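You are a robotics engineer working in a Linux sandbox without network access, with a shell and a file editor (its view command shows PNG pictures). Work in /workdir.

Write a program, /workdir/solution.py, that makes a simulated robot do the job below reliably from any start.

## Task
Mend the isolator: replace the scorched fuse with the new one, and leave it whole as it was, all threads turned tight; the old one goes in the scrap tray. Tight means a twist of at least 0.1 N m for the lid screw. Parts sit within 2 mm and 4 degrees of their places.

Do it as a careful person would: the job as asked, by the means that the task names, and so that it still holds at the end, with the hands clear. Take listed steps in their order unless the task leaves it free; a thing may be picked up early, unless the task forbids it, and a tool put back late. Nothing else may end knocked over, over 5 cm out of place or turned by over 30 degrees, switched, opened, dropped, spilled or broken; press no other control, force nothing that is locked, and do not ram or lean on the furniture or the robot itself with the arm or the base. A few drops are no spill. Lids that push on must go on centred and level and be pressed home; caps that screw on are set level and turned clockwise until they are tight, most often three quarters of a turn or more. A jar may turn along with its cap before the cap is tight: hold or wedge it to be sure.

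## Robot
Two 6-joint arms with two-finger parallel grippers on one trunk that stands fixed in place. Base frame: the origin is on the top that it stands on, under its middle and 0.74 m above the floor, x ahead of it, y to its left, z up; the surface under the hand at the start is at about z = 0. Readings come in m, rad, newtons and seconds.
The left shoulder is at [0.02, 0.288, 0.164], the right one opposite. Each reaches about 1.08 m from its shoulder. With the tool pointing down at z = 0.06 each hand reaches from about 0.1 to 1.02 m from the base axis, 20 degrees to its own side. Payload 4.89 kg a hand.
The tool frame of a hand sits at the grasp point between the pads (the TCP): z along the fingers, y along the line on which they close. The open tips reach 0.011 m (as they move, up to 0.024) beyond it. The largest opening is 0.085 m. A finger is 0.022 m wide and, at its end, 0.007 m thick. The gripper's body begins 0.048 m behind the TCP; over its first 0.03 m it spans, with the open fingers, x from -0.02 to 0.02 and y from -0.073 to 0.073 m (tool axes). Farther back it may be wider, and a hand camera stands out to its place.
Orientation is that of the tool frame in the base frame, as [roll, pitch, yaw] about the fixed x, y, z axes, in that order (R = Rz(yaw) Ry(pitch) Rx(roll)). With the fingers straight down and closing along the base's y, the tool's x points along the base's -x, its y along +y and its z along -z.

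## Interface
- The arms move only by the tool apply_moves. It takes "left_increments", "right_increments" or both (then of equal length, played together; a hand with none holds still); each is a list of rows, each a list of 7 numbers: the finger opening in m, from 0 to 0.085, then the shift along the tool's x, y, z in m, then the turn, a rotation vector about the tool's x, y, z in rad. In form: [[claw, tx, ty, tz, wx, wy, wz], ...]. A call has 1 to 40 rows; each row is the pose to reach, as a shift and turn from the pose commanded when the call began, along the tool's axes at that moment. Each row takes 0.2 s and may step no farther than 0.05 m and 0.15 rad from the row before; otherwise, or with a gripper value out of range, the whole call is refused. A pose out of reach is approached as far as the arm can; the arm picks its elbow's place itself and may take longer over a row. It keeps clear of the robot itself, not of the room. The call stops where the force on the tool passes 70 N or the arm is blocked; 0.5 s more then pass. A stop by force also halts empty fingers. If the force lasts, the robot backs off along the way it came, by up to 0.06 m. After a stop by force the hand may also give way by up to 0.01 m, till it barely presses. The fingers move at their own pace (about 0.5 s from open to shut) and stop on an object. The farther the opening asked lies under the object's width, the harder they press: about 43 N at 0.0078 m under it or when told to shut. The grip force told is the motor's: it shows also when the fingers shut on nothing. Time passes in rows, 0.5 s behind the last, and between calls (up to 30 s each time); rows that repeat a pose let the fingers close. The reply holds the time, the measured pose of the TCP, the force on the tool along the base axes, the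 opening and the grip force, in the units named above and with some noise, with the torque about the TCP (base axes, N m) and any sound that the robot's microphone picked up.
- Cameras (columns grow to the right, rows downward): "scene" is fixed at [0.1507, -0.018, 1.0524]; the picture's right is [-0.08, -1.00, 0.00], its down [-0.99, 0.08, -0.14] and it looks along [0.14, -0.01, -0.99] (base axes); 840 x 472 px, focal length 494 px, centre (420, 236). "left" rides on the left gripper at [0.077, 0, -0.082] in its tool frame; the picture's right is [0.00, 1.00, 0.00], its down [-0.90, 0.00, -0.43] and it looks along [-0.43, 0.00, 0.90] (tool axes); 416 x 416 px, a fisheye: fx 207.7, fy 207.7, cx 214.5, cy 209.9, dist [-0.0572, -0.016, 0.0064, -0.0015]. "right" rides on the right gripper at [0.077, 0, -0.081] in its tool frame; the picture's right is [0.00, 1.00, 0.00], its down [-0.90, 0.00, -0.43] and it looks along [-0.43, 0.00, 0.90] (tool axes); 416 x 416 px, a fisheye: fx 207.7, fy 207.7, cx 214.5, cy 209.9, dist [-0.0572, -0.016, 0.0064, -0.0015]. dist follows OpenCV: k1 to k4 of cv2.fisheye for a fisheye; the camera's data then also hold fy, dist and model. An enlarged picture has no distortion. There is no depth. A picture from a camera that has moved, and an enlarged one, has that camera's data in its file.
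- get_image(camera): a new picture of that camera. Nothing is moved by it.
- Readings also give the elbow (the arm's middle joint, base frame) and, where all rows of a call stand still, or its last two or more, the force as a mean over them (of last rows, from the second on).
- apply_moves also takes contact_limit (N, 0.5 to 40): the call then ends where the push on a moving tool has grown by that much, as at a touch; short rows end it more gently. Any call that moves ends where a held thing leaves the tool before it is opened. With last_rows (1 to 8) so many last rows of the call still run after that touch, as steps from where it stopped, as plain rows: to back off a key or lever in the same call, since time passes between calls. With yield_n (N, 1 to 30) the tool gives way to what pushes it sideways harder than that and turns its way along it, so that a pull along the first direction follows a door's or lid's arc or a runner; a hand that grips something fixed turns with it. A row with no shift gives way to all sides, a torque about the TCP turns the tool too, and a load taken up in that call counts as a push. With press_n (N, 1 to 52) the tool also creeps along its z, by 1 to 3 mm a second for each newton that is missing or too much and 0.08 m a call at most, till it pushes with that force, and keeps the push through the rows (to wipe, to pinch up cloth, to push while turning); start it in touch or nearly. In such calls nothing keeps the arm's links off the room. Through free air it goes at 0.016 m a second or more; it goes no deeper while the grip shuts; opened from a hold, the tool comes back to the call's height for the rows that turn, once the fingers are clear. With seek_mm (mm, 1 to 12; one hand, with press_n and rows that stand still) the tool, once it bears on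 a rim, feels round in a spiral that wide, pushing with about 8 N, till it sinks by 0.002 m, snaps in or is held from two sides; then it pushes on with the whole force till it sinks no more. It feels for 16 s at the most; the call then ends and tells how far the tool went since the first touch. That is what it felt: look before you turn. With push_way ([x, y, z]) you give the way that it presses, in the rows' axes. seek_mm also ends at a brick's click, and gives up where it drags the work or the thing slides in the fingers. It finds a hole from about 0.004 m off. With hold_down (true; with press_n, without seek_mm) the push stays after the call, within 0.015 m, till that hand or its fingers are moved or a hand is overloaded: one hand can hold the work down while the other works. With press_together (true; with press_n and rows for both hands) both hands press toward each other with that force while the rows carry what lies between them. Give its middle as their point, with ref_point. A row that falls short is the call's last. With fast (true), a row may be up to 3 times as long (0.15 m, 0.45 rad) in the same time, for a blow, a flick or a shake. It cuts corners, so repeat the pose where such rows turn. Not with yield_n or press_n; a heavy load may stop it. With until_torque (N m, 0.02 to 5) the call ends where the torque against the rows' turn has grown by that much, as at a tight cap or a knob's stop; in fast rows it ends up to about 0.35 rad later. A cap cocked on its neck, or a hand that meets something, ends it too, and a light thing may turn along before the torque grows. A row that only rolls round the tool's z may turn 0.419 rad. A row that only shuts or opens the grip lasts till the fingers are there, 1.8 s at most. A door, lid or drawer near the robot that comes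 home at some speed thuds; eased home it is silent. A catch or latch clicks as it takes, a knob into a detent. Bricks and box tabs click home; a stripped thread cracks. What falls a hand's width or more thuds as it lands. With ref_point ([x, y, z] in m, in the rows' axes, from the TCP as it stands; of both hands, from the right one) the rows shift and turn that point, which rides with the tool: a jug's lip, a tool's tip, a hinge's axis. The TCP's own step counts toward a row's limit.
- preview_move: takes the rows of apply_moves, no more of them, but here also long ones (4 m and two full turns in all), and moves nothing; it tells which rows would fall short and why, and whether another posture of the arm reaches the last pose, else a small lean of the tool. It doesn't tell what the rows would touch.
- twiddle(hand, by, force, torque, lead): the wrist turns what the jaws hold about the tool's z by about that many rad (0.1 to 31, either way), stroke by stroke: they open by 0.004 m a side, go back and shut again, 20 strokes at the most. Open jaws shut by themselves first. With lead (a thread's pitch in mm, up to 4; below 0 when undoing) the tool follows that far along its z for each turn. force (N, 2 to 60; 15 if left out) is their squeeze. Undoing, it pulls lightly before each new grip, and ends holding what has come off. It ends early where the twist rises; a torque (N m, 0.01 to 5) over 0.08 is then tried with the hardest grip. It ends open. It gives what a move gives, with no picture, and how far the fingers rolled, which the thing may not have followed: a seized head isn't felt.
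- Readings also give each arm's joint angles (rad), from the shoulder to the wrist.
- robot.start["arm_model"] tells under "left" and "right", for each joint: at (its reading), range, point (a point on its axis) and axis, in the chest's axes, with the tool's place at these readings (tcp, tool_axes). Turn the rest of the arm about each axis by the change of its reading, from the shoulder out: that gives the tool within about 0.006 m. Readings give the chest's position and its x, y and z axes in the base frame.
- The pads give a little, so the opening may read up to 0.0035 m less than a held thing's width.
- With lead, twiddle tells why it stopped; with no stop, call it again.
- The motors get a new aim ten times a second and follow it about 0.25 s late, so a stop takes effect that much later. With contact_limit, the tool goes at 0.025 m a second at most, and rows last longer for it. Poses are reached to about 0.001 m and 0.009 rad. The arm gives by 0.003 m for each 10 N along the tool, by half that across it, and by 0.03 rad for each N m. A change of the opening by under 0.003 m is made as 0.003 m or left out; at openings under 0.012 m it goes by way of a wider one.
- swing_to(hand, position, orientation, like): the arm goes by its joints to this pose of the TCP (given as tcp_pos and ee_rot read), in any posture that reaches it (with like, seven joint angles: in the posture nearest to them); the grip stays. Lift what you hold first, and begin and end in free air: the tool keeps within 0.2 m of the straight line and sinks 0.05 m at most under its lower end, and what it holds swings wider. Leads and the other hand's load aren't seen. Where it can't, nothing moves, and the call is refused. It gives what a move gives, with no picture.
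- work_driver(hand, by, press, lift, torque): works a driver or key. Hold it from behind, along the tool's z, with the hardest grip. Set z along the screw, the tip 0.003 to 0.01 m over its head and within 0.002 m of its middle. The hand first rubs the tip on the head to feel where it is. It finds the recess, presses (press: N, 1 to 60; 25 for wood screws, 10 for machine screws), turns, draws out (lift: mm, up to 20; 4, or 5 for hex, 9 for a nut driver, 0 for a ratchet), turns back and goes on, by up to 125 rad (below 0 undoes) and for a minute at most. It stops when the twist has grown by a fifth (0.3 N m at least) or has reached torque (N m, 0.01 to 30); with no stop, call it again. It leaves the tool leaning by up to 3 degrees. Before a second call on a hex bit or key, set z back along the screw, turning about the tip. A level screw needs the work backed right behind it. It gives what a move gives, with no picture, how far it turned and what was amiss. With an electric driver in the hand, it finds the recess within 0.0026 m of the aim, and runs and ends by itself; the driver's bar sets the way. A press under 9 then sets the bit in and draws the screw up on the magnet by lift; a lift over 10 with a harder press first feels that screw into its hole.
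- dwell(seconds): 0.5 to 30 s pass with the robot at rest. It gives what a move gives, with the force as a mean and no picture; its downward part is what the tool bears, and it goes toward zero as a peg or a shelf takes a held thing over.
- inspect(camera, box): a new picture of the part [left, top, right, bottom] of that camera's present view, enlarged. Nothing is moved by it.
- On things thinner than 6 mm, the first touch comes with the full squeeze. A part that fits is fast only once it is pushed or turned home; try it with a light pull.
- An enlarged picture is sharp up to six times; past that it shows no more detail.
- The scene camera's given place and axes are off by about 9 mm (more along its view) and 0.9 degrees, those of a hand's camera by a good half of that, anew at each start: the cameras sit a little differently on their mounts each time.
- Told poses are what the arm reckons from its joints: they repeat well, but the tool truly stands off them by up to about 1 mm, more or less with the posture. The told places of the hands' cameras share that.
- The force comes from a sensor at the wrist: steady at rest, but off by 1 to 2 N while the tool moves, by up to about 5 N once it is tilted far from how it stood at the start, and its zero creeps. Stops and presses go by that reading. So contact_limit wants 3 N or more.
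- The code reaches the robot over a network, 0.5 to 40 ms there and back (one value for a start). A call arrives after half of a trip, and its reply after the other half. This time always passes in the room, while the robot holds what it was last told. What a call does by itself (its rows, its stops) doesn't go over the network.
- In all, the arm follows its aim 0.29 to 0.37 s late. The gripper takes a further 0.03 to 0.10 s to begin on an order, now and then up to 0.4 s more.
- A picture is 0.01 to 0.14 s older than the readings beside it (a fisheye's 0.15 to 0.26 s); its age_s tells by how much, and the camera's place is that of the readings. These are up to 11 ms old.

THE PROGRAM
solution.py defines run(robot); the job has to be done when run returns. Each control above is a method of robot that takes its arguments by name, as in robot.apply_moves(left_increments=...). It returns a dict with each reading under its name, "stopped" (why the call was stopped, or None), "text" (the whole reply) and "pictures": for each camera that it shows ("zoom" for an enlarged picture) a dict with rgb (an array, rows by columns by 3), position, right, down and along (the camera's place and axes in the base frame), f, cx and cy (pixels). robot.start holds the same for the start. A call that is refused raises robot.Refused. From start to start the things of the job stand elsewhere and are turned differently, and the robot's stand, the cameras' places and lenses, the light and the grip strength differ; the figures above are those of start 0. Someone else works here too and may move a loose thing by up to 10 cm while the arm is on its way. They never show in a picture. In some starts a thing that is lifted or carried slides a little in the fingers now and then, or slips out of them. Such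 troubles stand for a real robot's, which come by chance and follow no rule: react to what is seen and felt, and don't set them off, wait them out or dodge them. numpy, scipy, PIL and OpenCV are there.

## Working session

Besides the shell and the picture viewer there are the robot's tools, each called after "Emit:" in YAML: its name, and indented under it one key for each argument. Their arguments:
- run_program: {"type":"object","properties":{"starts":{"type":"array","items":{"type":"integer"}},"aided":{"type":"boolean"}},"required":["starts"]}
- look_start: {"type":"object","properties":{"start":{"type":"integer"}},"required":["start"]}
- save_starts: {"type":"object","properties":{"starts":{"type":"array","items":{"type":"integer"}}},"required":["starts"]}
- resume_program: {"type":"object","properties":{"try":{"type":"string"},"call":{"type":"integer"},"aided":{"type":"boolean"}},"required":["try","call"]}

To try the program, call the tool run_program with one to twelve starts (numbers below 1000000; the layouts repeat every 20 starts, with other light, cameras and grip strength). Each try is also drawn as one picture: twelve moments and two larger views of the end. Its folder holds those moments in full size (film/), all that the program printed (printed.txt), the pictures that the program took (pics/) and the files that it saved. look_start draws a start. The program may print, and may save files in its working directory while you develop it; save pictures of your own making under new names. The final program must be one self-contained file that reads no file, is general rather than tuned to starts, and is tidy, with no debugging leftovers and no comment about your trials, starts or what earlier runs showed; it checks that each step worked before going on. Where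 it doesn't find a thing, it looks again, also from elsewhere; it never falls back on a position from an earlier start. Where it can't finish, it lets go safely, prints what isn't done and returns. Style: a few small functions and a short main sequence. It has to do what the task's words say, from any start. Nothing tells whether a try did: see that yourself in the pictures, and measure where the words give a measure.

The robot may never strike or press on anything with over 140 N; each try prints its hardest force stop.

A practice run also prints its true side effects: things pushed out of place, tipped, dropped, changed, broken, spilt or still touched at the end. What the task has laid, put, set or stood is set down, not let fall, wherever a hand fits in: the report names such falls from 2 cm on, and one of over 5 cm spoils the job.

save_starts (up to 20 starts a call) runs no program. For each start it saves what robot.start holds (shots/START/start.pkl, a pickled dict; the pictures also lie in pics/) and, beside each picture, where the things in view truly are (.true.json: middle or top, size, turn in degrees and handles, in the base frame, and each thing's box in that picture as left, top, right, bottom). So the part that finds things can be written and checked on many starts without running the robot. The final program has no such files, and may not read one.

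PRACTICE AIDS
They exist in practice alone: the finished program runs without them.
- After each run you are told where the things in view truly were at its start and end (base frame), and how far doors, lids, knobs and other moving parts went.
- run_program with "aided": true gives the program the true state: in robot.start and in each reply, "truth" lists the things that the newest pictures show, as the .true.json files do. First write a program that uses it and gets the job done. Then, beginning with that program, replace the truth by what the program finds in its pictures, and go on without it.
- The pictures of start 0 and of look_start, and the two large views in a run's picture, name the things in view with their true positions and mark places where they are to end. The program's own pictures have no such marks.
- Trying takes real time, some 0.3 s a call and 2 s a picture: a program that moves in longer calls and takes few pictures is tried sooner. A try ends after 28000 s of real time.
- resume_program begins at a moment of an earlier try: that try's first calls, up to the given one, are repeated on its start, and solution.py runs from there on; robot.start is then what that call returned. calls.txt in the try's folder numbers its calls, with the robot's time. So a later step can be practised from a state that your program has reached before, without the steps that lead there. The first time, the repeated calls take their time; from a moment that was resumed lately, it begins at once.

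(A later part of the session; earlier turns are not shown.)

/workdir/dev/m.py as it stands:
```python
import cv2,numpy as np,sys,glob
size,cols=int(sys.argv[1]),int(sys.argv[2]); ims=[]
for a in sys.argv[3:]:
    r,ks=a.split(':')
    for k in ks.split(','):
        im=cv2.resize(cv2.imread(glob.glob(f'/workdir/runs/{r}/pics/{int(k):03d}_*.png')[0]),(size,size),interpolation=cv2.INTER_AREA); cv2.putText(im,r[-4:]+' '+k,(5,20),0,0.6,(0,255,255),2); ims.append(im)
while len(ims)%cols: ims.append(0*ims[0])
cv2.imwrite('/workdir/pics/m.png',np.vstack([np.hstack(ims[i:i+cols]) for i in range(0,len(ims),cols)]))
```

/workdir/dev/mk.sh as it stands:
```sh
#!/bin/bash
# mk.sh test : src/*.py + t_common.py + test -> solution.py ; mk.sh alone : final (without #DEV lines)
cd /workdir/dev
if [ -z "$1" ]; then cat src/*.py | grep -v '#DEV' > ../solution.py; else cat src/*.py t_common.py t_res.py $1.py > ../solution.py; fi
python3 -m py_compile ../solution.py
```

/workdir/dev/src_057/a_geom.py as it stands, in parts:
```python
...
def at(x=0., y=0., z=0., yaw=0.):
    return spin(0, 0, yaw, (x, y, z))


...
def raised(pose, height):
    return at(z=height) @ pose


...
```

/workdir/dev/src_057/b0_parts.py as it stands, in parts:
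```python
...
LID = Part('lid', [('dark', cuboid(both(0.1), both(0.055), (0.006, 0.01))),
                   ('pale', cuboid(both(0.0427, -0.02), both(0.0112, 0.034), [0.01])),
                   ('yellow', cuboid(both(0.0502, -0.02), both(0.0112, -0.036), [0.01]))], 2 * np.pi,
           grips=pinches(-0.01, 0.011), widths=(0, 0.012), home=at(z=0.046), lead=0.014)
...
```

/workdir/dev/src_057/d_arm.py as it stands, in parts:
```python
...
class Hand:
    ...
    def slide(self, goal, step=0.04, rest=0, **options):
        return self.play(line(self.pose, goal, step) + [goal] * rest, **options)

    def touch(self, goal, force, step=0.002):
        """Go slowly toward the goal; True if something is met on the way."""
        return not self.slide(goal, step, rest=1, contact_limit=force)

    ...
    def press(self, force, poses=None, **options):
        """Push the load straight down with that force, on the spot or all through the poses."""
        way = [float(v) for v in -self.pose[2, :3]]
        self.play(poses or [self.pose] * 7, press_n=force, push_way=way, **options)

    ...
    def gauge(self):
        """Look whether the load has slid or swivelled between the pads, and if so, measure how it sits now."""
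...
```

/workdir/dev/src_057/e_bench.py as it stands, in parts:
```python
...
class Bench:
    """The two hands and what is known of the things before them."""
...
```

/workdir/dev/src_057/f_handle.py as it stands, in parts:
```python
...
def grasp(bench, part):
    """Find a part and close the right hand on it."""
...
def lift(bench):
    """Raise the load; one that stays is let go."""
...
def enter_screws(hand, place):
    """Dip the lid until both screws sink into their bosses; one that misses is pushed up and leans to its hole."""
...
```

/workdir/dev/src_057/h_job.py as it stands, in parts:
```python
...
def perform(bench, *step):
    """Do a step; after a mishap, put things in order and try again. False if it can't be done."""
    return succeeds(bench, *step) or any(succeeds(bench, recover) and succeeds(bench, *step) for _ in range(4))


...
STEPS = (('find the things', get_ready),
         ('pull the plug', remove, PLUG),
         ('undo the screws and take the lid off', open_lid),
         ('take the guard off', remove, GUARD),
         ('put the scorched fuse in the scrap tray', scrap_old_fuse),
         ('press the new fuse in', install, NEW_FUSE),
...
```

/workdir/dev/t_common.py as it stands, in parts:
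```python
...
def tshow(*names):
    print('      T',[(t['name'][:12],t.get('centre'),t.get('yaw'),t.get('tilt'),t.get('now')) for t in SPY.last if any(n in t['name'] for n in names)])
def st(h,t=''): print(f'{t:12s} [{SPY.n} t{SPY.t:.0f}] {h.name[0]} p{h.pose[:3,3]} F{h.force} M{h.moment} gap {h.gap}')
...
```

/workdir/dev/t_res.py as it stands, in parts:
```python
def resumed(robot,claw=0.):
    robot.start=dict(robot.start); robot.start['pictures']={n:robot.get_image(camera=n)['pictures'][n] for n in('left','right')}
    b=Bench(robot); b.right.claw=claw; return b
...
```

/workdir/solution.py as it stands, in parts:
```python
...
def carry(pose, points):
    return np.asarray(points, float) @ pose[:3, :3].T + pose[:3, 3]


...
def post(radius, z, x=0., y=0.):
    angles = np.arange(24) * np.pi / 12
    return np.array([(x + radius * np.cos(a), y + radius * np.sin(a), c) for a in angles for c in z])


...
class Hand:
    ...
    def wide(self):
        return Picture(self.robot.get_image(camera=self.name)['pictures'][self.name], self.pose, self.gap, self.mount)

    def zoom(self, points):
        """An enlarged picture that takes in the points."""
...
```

View /workdir/pics/m.png

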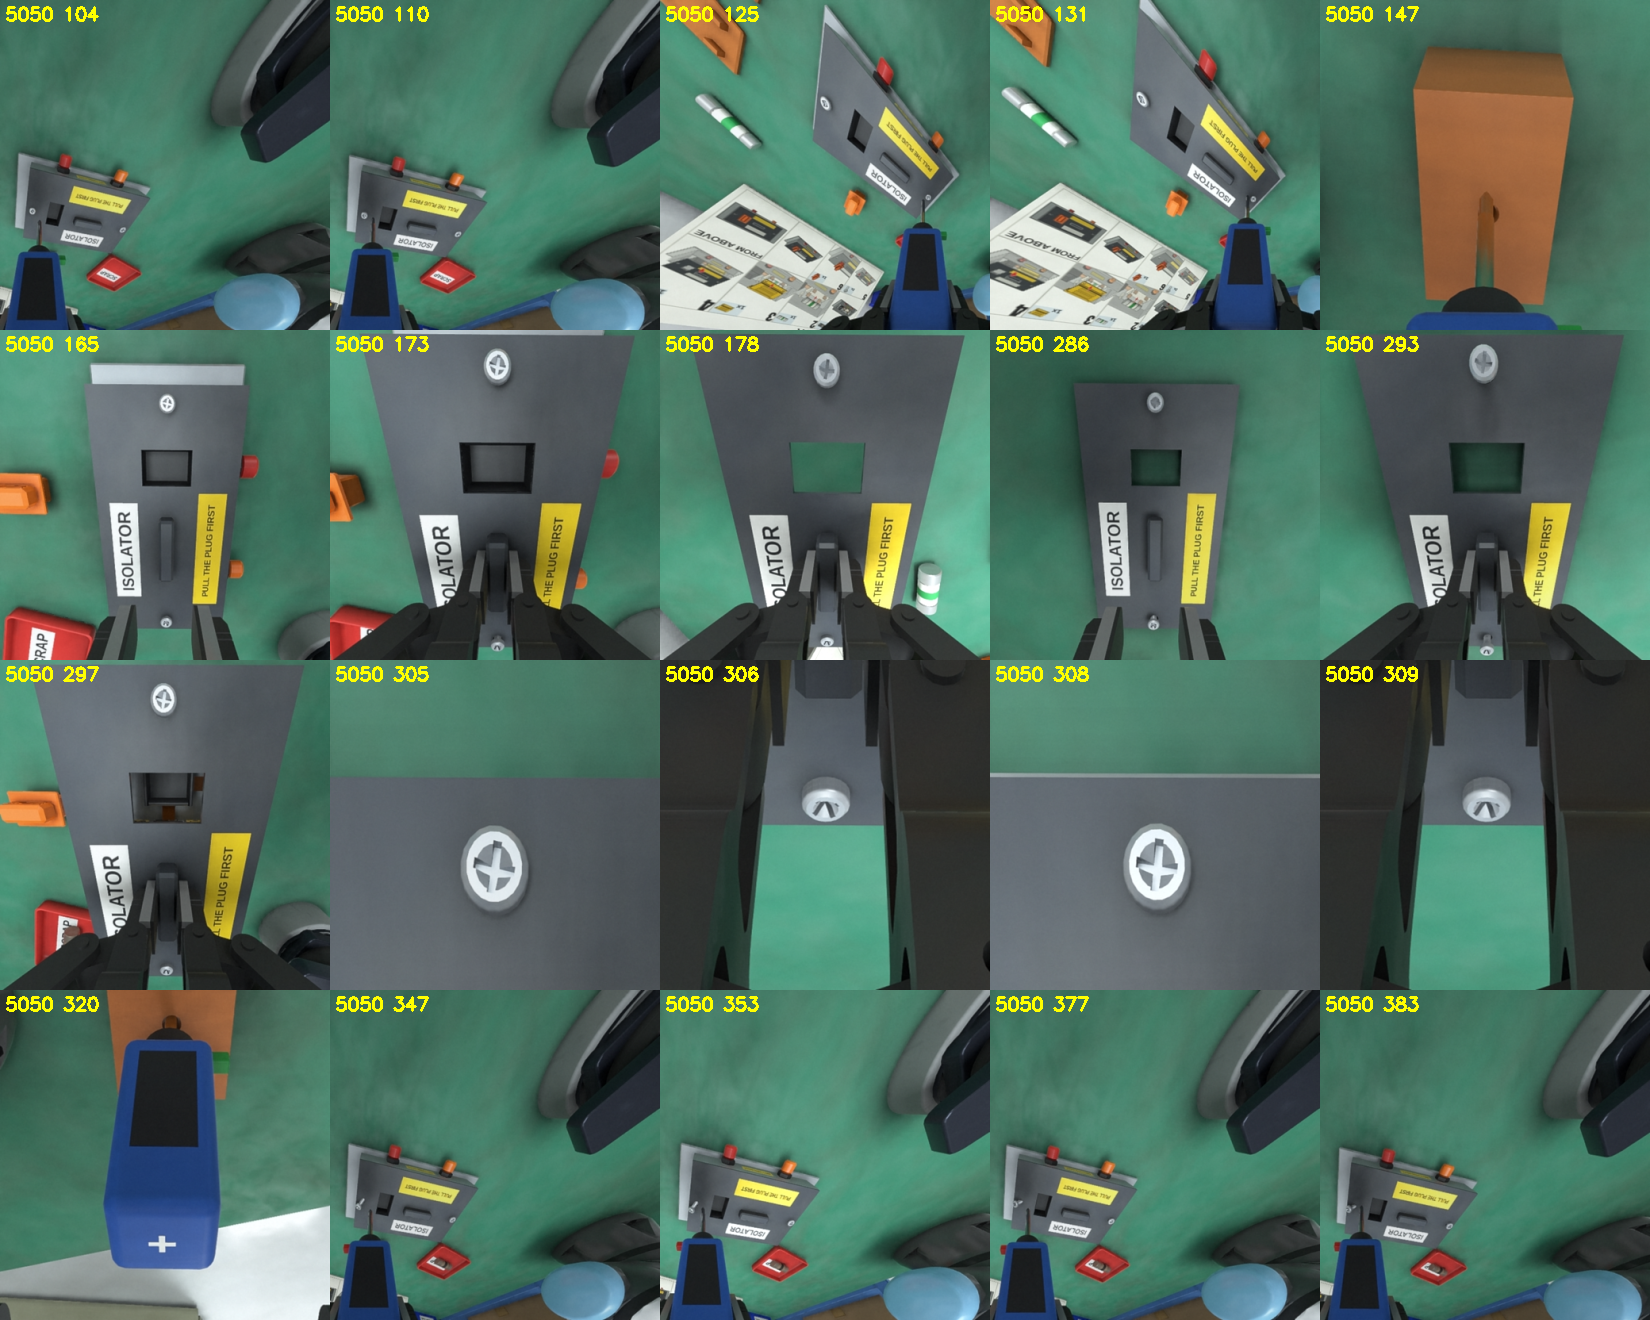

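```bash
cd /workdir/dev && sed -n 255,282p /workdir/runs/058_start5050/calls.txt; cat t_common.py t_res.py t15.py t5.py; sed -n '/^class Hand/,$p' src/d_arm.py
```

```text
255 408.0 s inspect
256 410.7 s apply_moves
257 411.7 s apply_moves
258 415.3 s apply_moves
259 415.4 s inspect
260 419.1 s apply_moves
261 420.1 s apply_moves
262 421.1 s apply_moves
263 422.2 s apply_moves
264 423.2 s apply_moves
265 424.2 s apply_moves
266 424.2 s inspect
267 424.2 s inspect
268 426.1 s apply_moves
269 426.1 s inspect
270 426.1 s inspect
271 427.6 s apply_moves
272 429.7 s apply_moves
273 434.1 s apply_moves
274 438.5 s apply_moves
275 442.9 s apply_moves
276 444.8 s apply_moves
277 446.2 s apply_moves
278 451.1 s apply_moves
279 455.3 s apply_moves
280 455.3 s inspect
281 456.7 s apply_moves
282 457.7 s apply_moves


import pickle, sys, traceback
np.set_printoptions(precision=4, suppress=True, linewidth=200)
LOG=[]; TRUTH={}; TAG=['']
class Spy:
    def __init__(s,robot): s.r=robot; s.start=robot.start; s.Refused=robot.Refused; s.note(robot.start); s.t=0; s.n=0
    def note(s,r):
        if r.get('truth'):
            for n in {t['name'] for t in r['truth']}: TRUTH[n]=[t for t in r['truth'] if t['name']==n]
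            s.last=r['truth']
    def __getattr__(s,n):
        f=getattr(s.r,n)
        def g(**k):
            r=f(**k); s.n+=1; s.t=r.get('time',s.t)
            if n in('get_image','inspect'): s.note(r)
            extra=[l for l in r['text'].split('\n') if not l.startswith(('left_','right_','chest','time','left joints allow','right joints allow','hardest press','stops so far','head pan'))]
            if 'leant' in r['text'] or 'passed its limit' in r['text']: print('!! HIT',s.n,TAG[0])
            if n not in('get_image','inspect','preview_move') and extra: print(f'   [{s.n} t{s.t:.0f}]',' | '.join(e.replace('the force on the tool changed by as much as was asked','CONTACT').split('; the commanded pose')[0][:300] for e in extra))
            return r
        return g
_init=Picture.__init__
def _pinit(s,data,hand_pose,gap,mount):
    _init(s,data,hand_pose,gap,mount)
    LOG.append(dict(tag=TAG[0],pic=dict(data,rgb=cv2.imencode('.png',data['rgb'])[1].tobytes()),pose=hand_pose.copy(),gap=gap,mount=mount.copy(),truth=getattr(SPY,'last',None)))
Picture.__init__=_pinit
def tag(t): TAG[0]=t
def tpose(n,z=0,k=0): t=TRUTH[n][k]; return at(*t['centre'][:2],z,np.radians(t['yaw']))
def tshow(*names):
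    print('      T',[(t['name'][:12],t.get('centre'),t.get('yaw'),t.get('tilt'),t.get('now')) for t in SPY.last if any(n in t['name'] for n in names)])
def st(h,t=''): print(f'{t:12s} [{SPY.n} t{SPY.t:.0f}] {h.name[0]} p{h.pose[:3,3]} F{h.force} M{h.moment} gap {h.gap}')
_run=run
def run(robot):
    global SPY
    SPY=Spy(robot)
    import contextlib, io
    out=io.StringIO()
    with contextlib.redirect_stdout(out):
        try: main(SPY)
        except Exception: traceback.print_exc(file=sys.stdout)
    open('out.txt','w').write(out.getvalue()); pickle.dump(LOG,open('log.pkl','wb'))
    L=out.getvalue().split('\n'); print([l for l in L if l.startswith('==')][-1:], [l[3:60] for l in L if l.startswith('!!')][:5], L[-2][:200])
def resumed(robot,claw=0.):
    robot.start=dict(robot.start); robot.start['pictures']={n:robot.get_image(camera=n)['pictures'][n] for n in('left','right')}
    b=Bench(robot); b.right.claw=claw; return b
def ortho_(m): 
    m=np.array(m,float); m[:3,:3]=Rotation.from_matrix(m[:3,:3]).as_matrix(); return m

def from_truth(b,mount,fitted):
    r=b.right; r.mount=ortho_(mount); r.claw=0.085; b.fitted=set(fitted); b.survey()
    note(b,BOX,tpose('isolator')); note(b,DOCK,tpose('tool block')); note(b,TRAY,tpose('scrap tray'))
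    for p,n in ((PLUG,'orange service plug'),(NEW_FUSE,'new fuse'),(GUARD,'yellow fuse guard')):
        if p not in fitted: note(b,p,tpose(n))
    if LID not in fitted: note(b,LID,tpose('isolator lid'))
    b.where[BOX]=b.where[BOX]@at(y=0.006); note(b,BOX,b.where[BOX])
_rs=run_screw
def run_screw(h,s,i):
    h.wide(); tshow('lid'); d=_rs(h,s,i); h.wide(); tshow('lid'); return d
_lift=lift
def lift(b):
    try: _lift(b)
    finally: st(b.right,'lifted'); b.right.wide(); tshow('lid')
def main(robot):
    b=resumed(robot,0.026); from_truth(b,[[0.99993, 0.00029, -0.01206, 0.0028], [-0.00017, 0.99995, 0.00973, 0.00307], [0.01206, -0.00973, 0.99988, -0.00188], [0.0, 0.0, 0.0, 1.0]],(LID,GUARD,OLD_FUSE)); tshow('lid')
    succeeds(b,open_lid); print('== end')
def main(robot): _run(robot); print("== end",SPY.n,round(SPY.t))
class Hand:
    """One arm with its gripper and camera."""

    def __init__(self, robot, name):
        self.robot, self.name = robot, name
        self.side = 1 if name == 'right' else -1
        self.claw, self.tare = 0.085, 0.
        self.mount = np.eye(4)
        self.load, self.hold, self.bias, self.heard = None, np.eye(4), np.eye(4), ''
        self.read(robot.start)
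        self.lens = robot.start['pictures'][name]
        self.camera = inv(self.pose) @ camera_pose(self.lens)

    def read(self, reply):
        self.pose = np.eye(4)
        self.pose[:3, :3] = Rotation.from_euler('xyz', reply[self.name + '_ee_rot']).as_matrix()
        self.pose[:3, 3] = reply[self.name + '_tcp_pos']
        self.force = np.array(reply[self.name + '_ft_force']) #DEV
        self.moment = np.array(reply[self.name + '_moment']) #DEV
        self.weight, self.twist = -reply[self.name + '_ft_force'][2], reply[self.name + '_moment'][2]
        self.gap = reply[self.name + '_finger_gap']
        self.stopped = reply['stopped']
        self.heard += ' '.join(line for line in reply['text'].splitlines() if 'heard' in line)

    @property
    def held(self):
        """The pose of the load."""
        return self.pose @ self.hold

    @property
    def slipped(self):
        return self.load and self.gap < self.load.width(inv(self.hold)) - 0.006

    def extras(self):
        """Spheres for the fingers and the load, in the tool's frame."""
        balls = [[0, sign * (self.gap / 2 + 0.005), z, 0.013] for sign in (1, -1) for z in (0.011, -0.015)]
        if self.load:
            points = np.vstack([self.load.ring, self.load.bounds(), [0, 0, 0]])
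            balls += list(np.c_[carry(self.hold, points), np.zeros(len(points))])
        return np.array(balls)

    def rows(self, poses):
        steps = [inv(self.pose) @ pose for pose in poses]
        return {self.name + '_increments': [[self.claw, *map(float, s[:3, 3]), *map(float, rotvec(s))] for s in steps]}

    def play(self, poses, **options):
        """Run through the poses, one row each; False if the call was stopped."""
        while poses:
            poses = [pose for pair in zip([self.pose] + poses, poses) for pose in line(*pair, 0.047)]
            self.read(self.robot.apply_moves(**self.rows(poses[:20]), **options))
            poses = poses[20:]
            if self.slipped or 'left the tool' in str(self.stopped):
                raise Failed('something slipped out of the fingers')
            if self.stopped:
                return False
        return True

    def slide(self, goal, step=0.04, rest=0, **options):
        return self.play(line(self.pose, goal, step) + [goal] * rest, **options)

    def touch(self, goal, force, step=0.002):
        """Go slowly toward the goal; True if something is met on the way."""
        return not self.slide(goal, step, rest=1, contact_limit=force)

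    def dwell(self, seconds):
        self.read(self.robot.dwell(seconds=seconds))

    def jaws(self, opening):
        self.claw = opening
        self.play([self.pose] * 3)

    def press(self, force, poses=None, **options):
        """Push the load straight down with that force, on the spot or all through the poses."""
        way = [float(v) for v in -self.pose[2, :3]]
        self.play(poses or [self.pose] * 7, press_n=force, push_way=way, **options)

    def settle(self, goal, point=(0, 0, 0), within=0.0003):
        """Go to the goal and correct until a point that rides with the tool is in place."""
        for _ in range(4):
            self.slide(goal, rest=1)
            if norm(carry(goal, point) - carry(self.pose, point)) < within:
                break

    def wide(self):
        return Picture(self.robot.get_image(camera=self.name)['pictures'][self.name], self.pose, self.gap, self.mount)

    def zoom(self, points):
        """An enlarged picture that takes in the points."""
        pixels = project(self.lens, carry(inv(self.pose @ self.camera @ self.mount), points))
        half, centre = np.clip(np.ptp(pixels, axis=0).max() / 2, 33, 120), len(self.lens['rgb']) / 2
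        middle = np.clip((pixels.min(axis=0) + pixels.max(axis=0)) / 2, half, 2 * centre - 1 - half)
        while norm(np.abs(middle - centre) + half) > 1.08 * centre:
            middle += 0.05 * (centre - middle)
        reply = self.robot.inspect(camera=self.name, box=[int(v) for v in (*(middle - half), *(middle + half))])
        return Picture(reply['pictures']['zoom'], self.pose, self.gap, self.mount)

    def load_picture(self):
        """A picture of the load, and the tool's pose as the camera has it at this short range."""
        picture = self.zoom(carry(self.held, self.load.bounds(0.008)))
        LOG[-1].update(kind='gauge', part=self.load.name, guess=self.pose @ self.bias @ self.hold) #DEV
        return picture, self.pose @ self.bias

    def note_look(self):
        """Note how the load looks right after it was gripped, while its hold is known."""
        part, (picture, tool) = self.load, self.load_picture()
        seen = fit(picture, part.patches, lambda n: tool @ at(*n) @ self.hold, np.full(3, 0.001))
        print('   bias', part.name, (inv(self.pose) @ seen @ inv(self.hold))[:3, 3] * 1e3, round(agreement(picture, part.patches, seen), 2)) #DEV
        if agreement(picture, part.patches, seen) > 0.55:
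            self.bias = inv(self.pose) @ seen @ inv(self.hold)

    def gauge(self):
        """Look whether the load has slid or swivelled between the pads, and if so, measure how it sits now."""
        part, (picture, tool) = self.load, self.load_picture()
        pads, kept = tool @ at(z=0.008), tool @ self.hold

        def slid(pose, x, z, turn):
            return pads @ spin(0, turn, 0, (x, 0, z)) @ inv(pads) @ pose

        def fitted(start, slack):
            return fit(picture, part.patches, lambda n: slid(start, *n), np.array(slack))
        steps = (np.array(list(np.ndindex(13, 13, 13))) - 6) * [0.0015, 0.002, 0.03]
        grid = np.array([slid(kept, *step) for step in steps])
        sunk = [fitted(raised(kept, -drop), (0.0001, 0.002, 0.002)) for drop in (0, 0.004, 0.008, 0.012)]
        poses = [kept, *sunk, fitted(grid[sharpest(picture, part, grid)], (0.001, 0.001, 0.01))]
        scores = np.array([agreement(picture, part.patches, pose) for pose in poses]) - [0, 0.1, 0.12, 0.12, 0.15, 0.35]
        p = poses[scores.argmax()]; print('   gauge', part.name, scores.round(2), np.r_[(inv(tool) @ p - self.hold)[[0, 2], 3] * 1e3, np.degrees(rotvec(inv(kept) @ p)[:2].sum())].round(1)) #DEV
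        self.hold = inv(tool) @ poses[scores.argmax()]


def line(start, goal, step=0.04):
    shift, turn = goal[:3, 3] - start[:3, 3], rotvec(inv(start) @ goal)
    count = int(max(norm(shift) / step, norm(turn) / 0.13)) + 1
    return [at(*shift * k) @ start @ spin(*turn * k) for k in np.arange(1, count + 1) / count]


def sweep(side, start, goal, bulge):
    """Rows that take the wrist to the goal, straight (bulge None) or round the arm's base, without winding it up."""
    base = np.array([0.06, -0.42 * side])
    ends = [complex(*(carry(pose, WRIST)[:2] - base)) for pose in (start, goal)]
    yaw = sum(arm_shape(side, goal)[:2]) - sum(arm_shape(side, start)[:2])
    yaw += wrap(heading(goal) - heading(start) - yaw)
    rest = rotvec(inv(at(yaw=yaw) @ start) @ goal)
    count = int(max((1.3 * abs(ends[1] - ends[0]) + 2 * (bulge or 0)) / 0.045, (abs(yaw) + norm(rest)) / 0.125)) + 1
    poses = []
    for k in np.arange(1, count + 1) / count:
        point = ends[0] + (ends[1] - ends[0]) * k
        if bulge is not None:
            point = ends[0] * (ends[1] / ends[0]) ** k
            point *= 1 + bulge * np.sin(np.pi * k) / abs(point)
        pose = at(z=(goal[2, 3] - start[2, 3]) * k, yaw=yaw * k) @ start @ spin(*rest * k)
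        poses.append(at(*(base + [point.real, point.imag] - carry(pose, WRIST)[:2])) @ pose)
    return poses
```

```bash
cd /workdir/dev && cp ../solution.py final_058.py && cat > t18.py <<'E'
def main(robot):
    print(robot.start['text'][:1500].replace('\n',' | '))
    b=resumed(robot,0.); r=b.right; r.wide(); st(r,'now'); tshow('lid','isolator')
    r.zoom(carry(r.pose,post(0.1,(0.02,0.03))))
    robot.get_image(camera='scene'); tshow('lid','isolator')
E
./mk.sh t18; cp ../solution.py /tmp/s.py; sed -i "s/^    L=out.getvalue().*$/    print(out.getvalue())/" ../solution.py
```

```text
(no output)
```

Emit:
resume_program:
  try: "058_start5050"
  call: 272
  aided: true

```text
start 5050: the program ran to its end; ended at 430 s after 5 calls; force stops 0; side effects: wj lid is still touched; picture: runs/059_start5050/film.png
truly, at the start (base frame, m): isolator middle [0.231, -0.092, 0.026], turned -71.0 degrees; isolator lid middle [0.237, -0.09, 0.059], turned -71.0 degrees; new fuse middle [0.446, -0.255, 0.011], turned -97.0 degrees; lid screw middle [0.208, -0.007, 0.049], turned -71.0 degrees; lid screw middle [0.266, -0.173, 0.049], turned -71.0 degrees; orange service plug middle [0.253, -0.135, 0.057], turned -71.0 degrees; scrap top [0.32, 0.135, 0.004], turned -88.0 degrees; leaflet middle [0.652, -0.007, 0.133], turned -87.0 degrees; fuse rest middle [0.35, -0.305, 0.009], turned -87.0 degrees; electric cross screwdriver middle [0.238, -0.466, 0.159], turned -109.0 degrees; way bar (green end pushed in: it drives in; red: o middle [0.234, -0.464, 0.108], slid to 0.005 (shut -0.005, open 0.005); screw stand middle [0.265, -0.305, 0.009], turned -92.0 degrees; electric cross screwdriver shaft middle [0.239, -0.466, 0.055], turned to -0.0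 degrees (shut 0.0, open 360.0); tool block middle [0.239, -0.466, 0.035], turned -109.0 degrees; scrap tray middle [0.32, 0.135, 0.011], turned -88.0 degrees; return tags bin middle [0.695, 0.41, 0.04], turned -88.0 degrees
truly, at the end (base frame, m): isolator middle [0.231, -0.093, 0.026], turned -71.0 degrees; isolator lid middle [0.234, -0.09, 0.063], turned -72.0 degrees; lid screw middle [0.208, -0.008, 0.053], turned 80.0 degrees; lid screw middle [0.259, -0.173, 0.056], turned -86.0 degrees; orange service plug middle [0.369, -0.07, 0.027], turned -71.0 degrees; scorched fuse middle [0.32, 0.137, 0.015], turned -88.0 degrees; scrap top [0.32, 0.135, 0.004], turned -88.0 degrees; screw stand middle [0.265, -0.305, 0.009], turned -92.0 degrees; scrap tray middle [0.32, 0.135, 0.011], turned -88.0 degrees; fuse rest middle [0.35, -0.305, 0.009], turned -87.0 degrees; way bar (green end pushed in: it drives in; red: o middle [0.243, -0.465, 0.109], slid to -0.005 (shut -0.005, open 0.005); tool block middle [0.239, -0.465, 0.035], turned -109.0 degrees; electric cross screwdriver middle [0.238, -0.463, 0.159], turned -109.0 degrees; leaflet middle [0.652, -0.007, 0.133], turned -87.0 degrees
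truly, parts that move: way bar (green end pushed in: it drives in; red: o slides from -5 (shut) to 5 (open) mm: 5 at the start, -5 to 5 on the way, -5 at the end; electric cross screwdriver shaft turns from 0 (shut) to 360 (open) degrees: -0 at the start, -0 to 5591.1 on the way, 5591.1 at the end
time: 429.7 | left_tcp_pos: [0.38, 0.4694, 0.3704] | left_ee_rot: [3.141, 0.002, -3.141] | left_ft_force: [1.0, 0.9, 0.6] | left_mean force: [0.97, 0.78, 0.61] | left_moment: [-0.15, 0.16, 0.01] | left_finger_gap: 0.0847 | left_grasp_force: 0.0 | left_joint angles: [-0.581, -0.468, 0.0, 1.861, 1.395, 1.569, -0.581] | left_elbow: [-0.0961, 0.309, 0.543] | right_tcp_pos: [0.2318, -0.0804, 0.0853] | right_ee_rot: [3.129, 0.0, -1.248] | right_ft_force: [-6.9, -3.1, 6.8] | right_mean force: [-6.89, -2.89, 5.87] | right_moment: [-0.09, 0.5, -0.47] | right_finger_gap: 0.0123 | right_grasp_force: 44.8 | right_joint angles: [0.738, -0.084, 0.0, 2.377, 2.283, 1.566, -1.154] | right_elbow: [0.029, -0.4391, 0.5879] | right joints allow a turn about the tool's z of: [4.189, -1.745] | chest position: [-0.0, -0.0001, 0.164] | chest axes: [[1.0, 0.0, 0.0], [0.0, 1.0, 0.0], [0.0, 0.0, 1.0]]
now          [3 t0] r p[ 0.2318 -0.0804  0.0853] F[-6.9 -3.1  6.8] M[-0.09  0.5  -0.47] gap 0.0123
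      T [('isolator', [0.231, -0.093, 0.026], -71.0, 0, None), ('isolator lid', [0.234, -0.09, 0.063], -72.0, 2, None), ('lid screw', [0.208, -0.008, 0.053], 80.0, 0, None), ('lid screw', [0.258, -0.173, 0.056], -86.0, 22, None)]
      T [('isolator', [0.231, -0.093, 0.026], -71.0, 0, None), ('isolator lid', [0.234, -0.09, 0.063], -72.0, 2, None), ('lid screw', [0.208, -0.008, 0.053], 80.0, 0, None), ('lid screw', [0.259, -0.173, 0.056], -86.0, 22, None)]
```

Emit:
resume_program:
  try: "058_start5050"
  call: 268
  aided: true

```text
start 5050: the program ran to its end; ended at 426 s after 5 calls; force stops 0; side effects: wj lid is still touched; picture: runs/060_start5050/film.png
truly, at the start (base frame, m): isolator middle [0.231, -0.092, 0.026], turned -71.0 degrees; isolator lid middle [0.237, -0.09, 0.059], turned -71.0 degrees; new fuse middle [0.446, -0.255, 0.011], turned -97.0 degrees; lid screw middle [0.208, -0.007, 0.049], turned -71.0 degrees; lid screw middle [0.266, -0.173, 0.049], turned -71.0 degrees; orange service plug middle [0.253, -0.135, 0.057], turned -71.0 degrees; scrap top [0.32, 0.135, 0.004], turned -88.0 degrees; leaflet middle [0.652, -0.007, 0.133], turned -87.0 degrees; fuse rest middle [0.35, -0.305, 0.009], turned -87.0 degrees; electric cross screwdriver middle [0.238, -0.466, 0.159], turned -109.0 degrees; way bar (green end pushed in: it drives in; red: o middle [0.234, -0.464, 0.108], slid to 0.005 (shut -0.005, open 0.005); screw stand middle [0.265, -0.305, 0.009], turned -92.0 degrees; electric cross screwdriver shaft middle [0.239, -0.466, 0.055], turned to -0.0 degrees (shut 0.0, open 360.0); tool block middle [0.239, -0.466, 0.035], turned -109.0 degrees; scrap tray middle [0.32, 0.135, 0.011], turned -88.0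 degrees; return tags bin middle [0.695, 0.41, 0.04], turned -88.0 degrees
truly, at the end (base frame, m): isolator middle [0.231, -0.092, 0.026], turned -71.0 degrees; yellow fuse guard middle [0.228, -0.062, 0.037], turned -71.0 degrees; isolator lid middle [0.237, -0.09, 0.068], turned -71.0 degrees; lid screw middle [0.209, -0.007, 0.058], turned 52.0 degrees; lid screw middle [0.267, -0.173, 0.059], turned -78.0 degrees; orange service plug middle [0.369, -0.07, 0.027], turned -71.0 degrees; scorched fuse middle [0.32, 0.137, 0.015], turned -88.0 degrees; scrap top [0.32, 0.135, 0.004], turned -88.0 degrees; screw stand middle [0.265, -0.305, 0.009], turned -92.0 degrees; scrap tray middle [0.32, 0.135, 0.011], turned -88.0 degrees; fuse rest middle [0.35, -0.305, 0.009], turned -87.0 degrees; way bar (green end pushed in: it drives in; red: o middle [0.243, -0.465, 0.109], slid to -0.005 (shut -0.005, open 0.005); tool block middle [0.239, -0.465, 0.035], turned -109.0 degrees; electric cross screwdriver middle [0.238, -0.463, 0.159], turned -109.0 degrees; leaflet middle [0.652, -0.007, 0.133], turned -87.0 degrees
truly, parts that move: way bar (green end pushed in: it drives in; red: o slides from -5 (shut) to 5 (open) mm: 5 at the start, -5 to 5 on the way, -5 at the end; electric cross screwdriver shaft turns from 0 (shut) to 360 (open) degrees: -0 at the start, -0 to 5591.1 on the way, 5591.1 at the end
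time: 426.1 | left_tcp_pos: [0.38, 0.4694, 0.3704] | left_ee_rot: [3.141, 0.002, -3.141] | left_ft_force: [0.9, 0.7, 0.6] | left_moment: [-0.13, 0.15, -0.01] | left_finger_gap: 0.0847 | left_grasp_force: 0.0 | left_joint angles: [-0.581, -0.468, 0.0, 1.861, 1.395, 1.569, -0.581] | left_elbow: [-0.0962, 0.3088, 0.543] | right_tcp_pos: [0.2334, -0.0802, 0.0903] | right_ee_rot: [-3.14, -0.002, -1.234] | right_ft_force: [0.2, 0.2, -1.1] | right_moment: [-0.02, 0.03, 0.0] | right_finger_gap: 0.0119 | right_grasp_force: 44.8 | right_joint angles: [0.742, -0.096, 0.0, 2.375, 2.279, 1.574, -1.166] | right_elbow: [0.0251, -0.442, 0.5871] | right joints allow a turn about the tool's z of: [4.189, -1.745] | chest position: [-0.0, -0.0001, 0.164] | chest axes: [[1.0, 0.0, 0.0], [0.0, 1.0, 0.0], [0.0, 0.0, 1.0]]
now          [3 t0] r p[ 0.2334 -0.0802  0.0903] F[ 0.2  0.2 -1.1] M[-0.02  0.03  0.  ] gap 0.0119
      T [('isolator', [0.231, -0.092, 0.026], -71.0, 0, None), ('isolator lid', [0.237, -0.09, 0.068], -71.0, 0, None), ('lid screw', [0.209, -0.007, 0.058], 52.0, 0, None), ('lid screw', [0.267, -0.173, 0.059], -78.0, 0, None)]
      T [('isolator', [0.231, -0.092, 0.026], -71.0, 0, None), ('isolator lid', [0.237, -0.09, 0.068], -71.0, 0, None), ('lid screw', [0.209, -0.007, 0.058], 52.0, 0, None), ('lid screw', [0.267, -0.173, 0.059], -78.0, 0, None)]
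```

```bash
cd /workdir/dev && python3 m.py 520 3 058_start5050:234,258,284,286,293,297
```

```text
(no output)
```

View /workdir/pics/m.png

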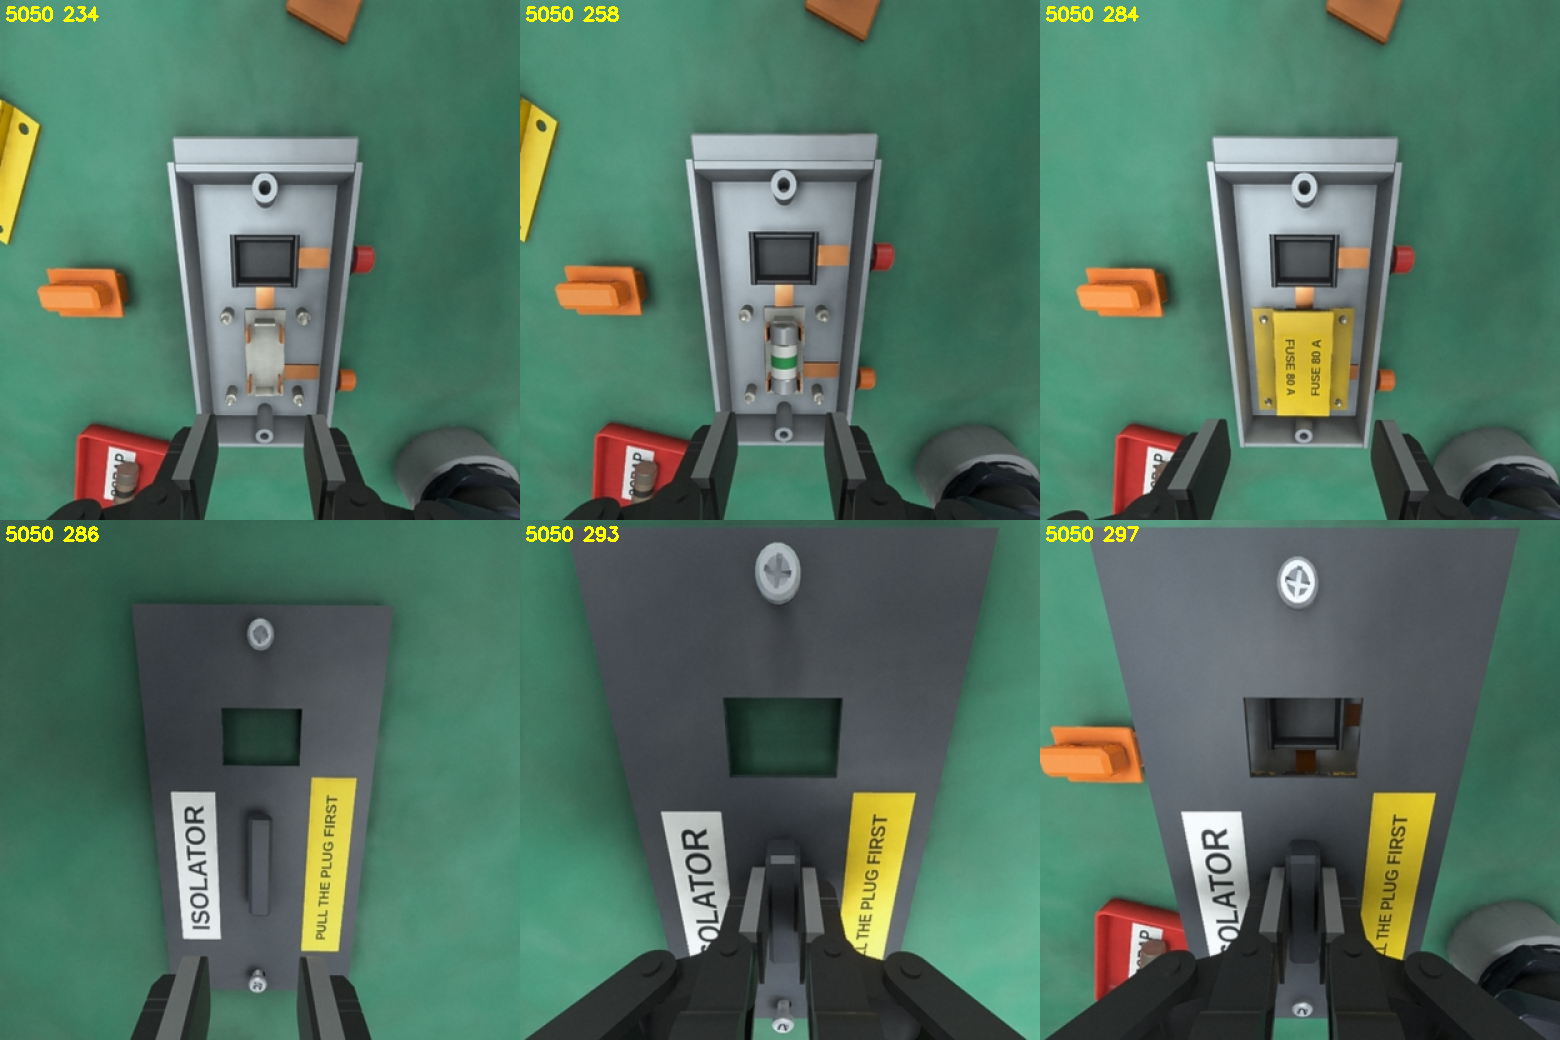

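Emit:
resume_program:
  try: "058_start5050"
  call: 271
  aided: true

```text
start 5050: the program ran to its end; ended at 428 s after 5 calls; force stops 0; side effects: wj lid is still touched; picture: runs/061_start5050/film.png
truly, at the start (base frame, m): isolator middle [0.231, -0.092, 0.026], turned -71.0 degrees; isolator lid middle [0.237, -0.09, 0.059], turned -71.0 degrees; new fuse middle [0.446, -0.255, 0.011], turned -97.0 degrees; lid screw middle [0.208, -0.007, 0.049], turned -71.0 degrees; lid screw middle [0.266, -0.173, 0.049], turned -71.0 degrees; orange service plug middle [0.253, -0.135, 0.057], turned -71.0 degrees; scrap top [0.32, 0.135, 0.004], turned -88.0 degrees; leaflet middle [0.652, -0.007, 0.133], turned -87.0 degrees; fuse rest middle [0.35, -0.305, 0.009], turned -87.0 degrees; electric cross screwdriver middle [0.238, -0.466, 0.159], turned -109.0 degrees; way bar (green end pushed in: it drives in; red: o middle [0.234, -0.464, 0.108], slid to 0.005 (shut -0.005, open 0.005); screw stand middle [0.265, -0.305, 0.009], turned -92.0 degrees; electric cross screwdriver shaft middle [0.239, -0.466, 0.055], turned to -0.0 degrees (shut 0.0, open 360.0); tool block middle [0.239, -0.466, 0.035], turned -109.0 degrees; scrap tray middle [0.32, 0.135, 0.011], turned -88.0 degrees; return tags bin middle [0.695, 0.41, 0.04], turned -88.0 degrees
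truly, at the end (base frame, m): isolator middle [0.231, -0.093, 0.026], turned -71.0 degrees; isolator lid middle [0.234, -0.09, 0.064], turned -72.0 degrees; lid screw middle [0.208, -0.008, 0.053], turned 80.0 degrees; lid screw middle [0.258, -0.173, 0.056], turned -85.0 degrees; orange service plug middle [0.369, -0.07, 0.027], turned -71.0 degrees; scorched fuse middle [0.32, 0.137, 0.015], turned -88.0 degrees; scrap top [0.32, 0.135, 0.004], turned -88.0 degrees; screw stand middle [0.265, -0.305, 0.009], turned -92.0 degrees; scrap tray middle [0.32, 0.135, 0.011], turned -88.0 degrees; fuse rest middle [0.35, -0.305, 0.009], turned -87.0 degrees; way bar (green end pushed in: it drives in; red: o middle [0.243, -0.465, 0.109], slid to -0.005 (shut -0.005, open 0.005); tool block middle [0.239, -0.465, 0.035], turned -109.0 degrees; electric cross screwdriver middle [0.238, -0.463, 0.159], turned -109.0 degrees; leaflet middle [0.652, -0.007, 0.133], turned -87.0 degrees
truly, parts that move: way bar (green end pushed in: it drives in; red: o slides from -5 (shut) to 5 (open) mm: 5 at the start, -5 to 5 on the way, -5 at the end; electric cross screwdriver shaft turns from 0 (shut) to 360 (open) degrees: -0 at the start, -0 to -0 on the way, -0 at the end
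time: 427.6 | left_tcp_pos: [0.38, 0.4694, 0.3704] | left_ee_rot: [3.141, 0.002, -3.141] | left_ft_force: [1.1, 0.9, 0.6] | left_moment: [-0.15, 0.18, 0.0] | left_finger_gap: 0.0847 | left_grasp_force: 0.0 | left_joint angles: [-0.581, -0.468, 0.0, 1.861, 1.395, 1.569, -0.581] | left_elbow: [-0.0962, 0.3088, 0.543] | right_tcp_pos: [0.2315, -0.0803, 0.0856] | right_ee_rot: [3.131, -0.002, -1.248] | right_ft_force: [-6.6, -2.1, 1.7] | right_moment: [-0.07, 0.44, -0.48] | right_finger_gap: 0.0123 | right_grasp_force: 44.8 | right_joint angles: [0.742, -0.084, 0.0, 2.377, 2.281, 1.569, -1.152] | right_elbow: [0.0291, -0.439, 0.5881] | right joints allow a turn about the tool's z of: [4.189, -1.745] | chest position: [-0.0, -0.0001, 0.164] | chest axes: [[1.0, 0.0, 0.0], [0.0, 1.0, 0.0], [0.0, 0.0, 1.0]] | stopped in row 5 (right hand): the force on the tool changed by as much as was asked; the commanded pose now lies on the row's line, as far along as the tool got
now          [3 t0] r p[ 0.2315 -0.0803  0.0856] F[-6.6 -2.1  1.7] M[-0.07  0.44 -0.48] gap 0.0123
      T [('isolator', [0.231, -0.093, 0.026], -71.0, 0, None), ('isolator lid', [0.234, -0.09, 0.064], -72.0, 2, None), ('lid screw', [0.208, -0.008, 0.053], 80.0, 0, None), ('lid screw', [0.258, -0.173, 0.056], -85.0, 16, None)]
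      T [('isolator', [0.231, -0.093, 0.026], -71.0, 0, None), ('isolator lid', [0.234, -0.09, 0.064], -72.0, 2, None), ('lid screw', [0.208, -0.008, 0.053], 80.0, 0, None), ('lid screw', [0.258, -0.173, 0.056], -85.0, 16, None)]
```

```bash
cd /workdir/dev; for r in 051 052 053 054 055 056 057; do for f in /workdir/runs/${r}_*/out.txt; do echo -n "$(basename $(dirname $f)): "; sed -n '/== put the lid back/,/== tighten/p' $f | grep -E "touched|pressed|HIT" | tr -s ' ' | tr '\n' ';' | cut -c1-260; echo; done; done 2>/dev/null | grep touched | tail -40
```

```text
051_start3020:  touched [ 0.0545 -0.1492 0.071 ] [ 0. -0.1 -0.2]; pressed [ 0.0022 -0.1496 0.04 ] [-1.7 0.5 6.8];
051_start3083:  touched [-0.1901 0.7409 3.9231] [ 0.9 3.4 -4. ]; pressed [-0.2906 0.6996 1.5762] [-1.3 0.5 5. ];
051_start3146:  touched [-0.5653 0.173 3.503 ] [-0.3 0.5 -1.3]; pressed [ 0.0176 1.138 -0.3436] [0.1 0.8 2.5];
051_start3167:  touched [0.591 0.4048 0.3981] [ 1.2 -0.3 -0.6]; pressed [0.5198 0.1347 0.3369] [1.2 0.2 3.8];
051_start3209:  touched [-0.2964 0.0404 0.7795] [-0.1 0.4 -1.3]; pressed [0.0054 0.4104 0.3595] [-0.8 -1.2 5.7];
051_start3230:  touched [ 0.7948 -0.3701 4.7202] [ 1.7 0.4 -3.8]; pressed [0.4423 0.1457 2.0305] [-2.1 0.7 7.5];
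056_start400:  touched [-0.2933 0.2348 2.8816] [-0.5 0.7 -0.4]; pressed [-0.1348 0.7484 0.1505] [-2.6 -1. 13.8];
056_start402:  touched [-0.1856 -0.3168 0.7393] [-1.8 0.5 0. ]; pressed [-0.1171 -0.1137 0.2391] [-1.6 0.6 1.9];
056_start403:  touched [ 0.218 0.4272 -0.1195] [-0.4 0.8 2.7]; pressed [ 0.2417 0.1953 -0.2195] [-0.2 -1.5 5.5];
056_start405:  touched [ 0.2563 0.1437 -0.0579] [0.2 0.6 0.6]; touched [-0.1387 0.3567 0.1844] [ 0.2 0.3 -0.4]; pressed [0.0427 0.3584 0.1046] [-0.1 -1.4 5.9];
056_start406:  touched [0.0472 1.3822 5.7122] [-0.1 -0.6 -0.2]; pressed [-0.1294 0.6315 2.3114] [-1. -3.6 2.8]; pressed [ 0.0686 -0.1752 -0.2679] [-3.7 -2.4 14.6];
056_start407:  touched [ 0.6888 -0.1664 1.0323] [ 0.1 -0.4 0.2]; pressed [ 0.7715 -0.3713 0.0947] [-2.4 0.2 7.3];
056_start409:  touched [-0.577 0.8317 0.1027] [-0.3 0. -1.2]; pressed [-0.5763 0.7666 -0.3066] [-1.5 0. 6.8];
056_start410:  touched [0.1106 0.4261 0.5107] [ 0. 0.1 -1. ]; pressed [-0.0127 0.893 0.3896] [-1.6 -2.2 9.5];
056_start411:  touched [ 0.6325 -0.0902 3.1741] [ 0.6 -0.4 -1.3]; pressed [-0.0659 -0.0102 2.2952] [-1.3 -1.8 7.1]; pressed [0.5456 0.5987 2.0012] [-4.1 -3.8 8.9]; pressed [-0.2107 0.1507 -0.2904] [ 0.1 -2.9 5.5];
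056_start413:  touched [-0.2076 0.0079 2.2115] [ 1.2 -0.4 -1.1]; pressed [0.245 0.4399 0.5014] [ 0. -0.5 8.3];
056_start414:  touched [-0.1747 0.4619 0.42 ] [-0.8 0.1 -1.1]; pressed [-0.0899 0.602 -0.0244] [-3.8 0.2 6.5];
056_start417:  touched [0.2049 0.4582 0.8503] [ 0.2 -0.4 1. ]; touched [0.4806 0.3138 0.5805] [ 0.3 0.2 -0.6]; pressed [0.183 0.6216 0.0518] [-0.7 -2.3 5.3];
057_start501:  touched [0.8195 0.5797 3.3323] [-0.4 0.5 -1.7]; pressed [0.975 1.2526 0.39 ] [-0.9 -0.9 9.4];
057_start504:  touched [ 0.5031 -0.6441 4.2449] [ 0.4 -0.4 -1.4]; pressed [-0.1702 -1.3807 2.0239] [-0.2 -0.2 6.3]; pressed [ 0.53 0.6929 -0.0495] [0. 0.7 6.4];
057_start508:  touched [0.6674 0.0096 3.9655] [ 1.1 0.3 -6.5]; pressed [ 1.3995 0.1425 -0.0976] [-0.5 -0.1 5.1];
057_start512:  touched [ 0.086 0.6687 -0.4165] [-0.8 0.5 3.8]; pressed [-0.0871 0.7438 -0.4587] [0. 1. 3.6];
057_start515:  touched [-2.4571 -1.0552 5.0444] [-3.4 -0.7 -0.1]; pressed [-0.9826 -0.5725 2.5322] [-2.5 -2.1 5.7];!! HIT 386 put the lid back; pressed [-1.2931 1.4387 3.8893] [-2.9 0.3 2. ]; pressed [-1.2834 0.7465 3.566 ] [-6.3 -0.4 6.6]; pressed [-0.9354 0.8001 3.655 ] [
```

```bash
cd /workdir/dev && cat > t19.py <<'E'
def state(b):
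    h=b.right; h.wide(); T=SPY.last
    S=[t for t in T if t['name']=='lid screw']; out=[]
    for s0 in S0:
        s=min(S,key=lambda t:norm(np.array(t['centre'])-s0)) if S else None
        out.append((*np.round((np.array(s['centre'])-s0)*1e3).astype(int).tolist(),s.get('tilt')) if s else None)
    return out
def main(robot):
    global S0
    b=Bench(robot); h=b.right; rng=np.random.default_rng(int(abs(robot.start['right_tcp_pos'][0])*1e4))
    for name,*step in STEPS[:2]: perform(b,*step)
    perform(b,work_screws,False)
    grasp(b,LID); h.wide(); S0=[np.array(t['centre']) for t in SPY.last if t['name']=='lid screw']
    home=h.held; lift(b)
    for k in range(40):
        v='ABCD'[k%4]
        a,r=rng.uniform(0,6.28),0.0012*np.sqrt(rng.uniform(0.2,1)); off=r*np.cos(a),r*np.sin(a)
        place=at(*off)@home@at(yaw=rng.normal(0,0.003))
        h.slide(raised(place,0.022)@inv(h.hold)); h.gauge()
        if not enter_screws(h,place): print('@@ noenter'); continue
        s0=state(b); d0=(h.held-home)[:3,3]*1e3
        if v=='A': h.touch(raised(place,-0.008)@inv(h.hold),4)
        elif v=='B': h.press(8)
        elif v=='C': h.touch(raised(place,-0.001)@inv(h.hold),12,0.0006)
        elif v=='D': h.slide(raised(h.pose,-0.0095),0.001,rest=1,yield_n=2)
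        r1=((h.held-home)[:3,3]*1e3).round(1),h.force,h.moment,state(b),bool(h.stopped)
        bad=any(s is None or max(abs(s[0]),abs(s[1]))>3 or s[3]>8 for s in r1[3])
        if not bad: h.press(8)
        r2=((h.held-home)[:3,3]*1e3).round(1),h.force,h.moment,state(b)
        print('@@',v,'BAD' if bad else 'ok',d0.round(1),s0,'|',*r1,'|',*r2)
        h.slide(raised(h.pose,0.022),0.003)
    print('== end')
E
./mk.sh t19
```

```text
(no output)
```

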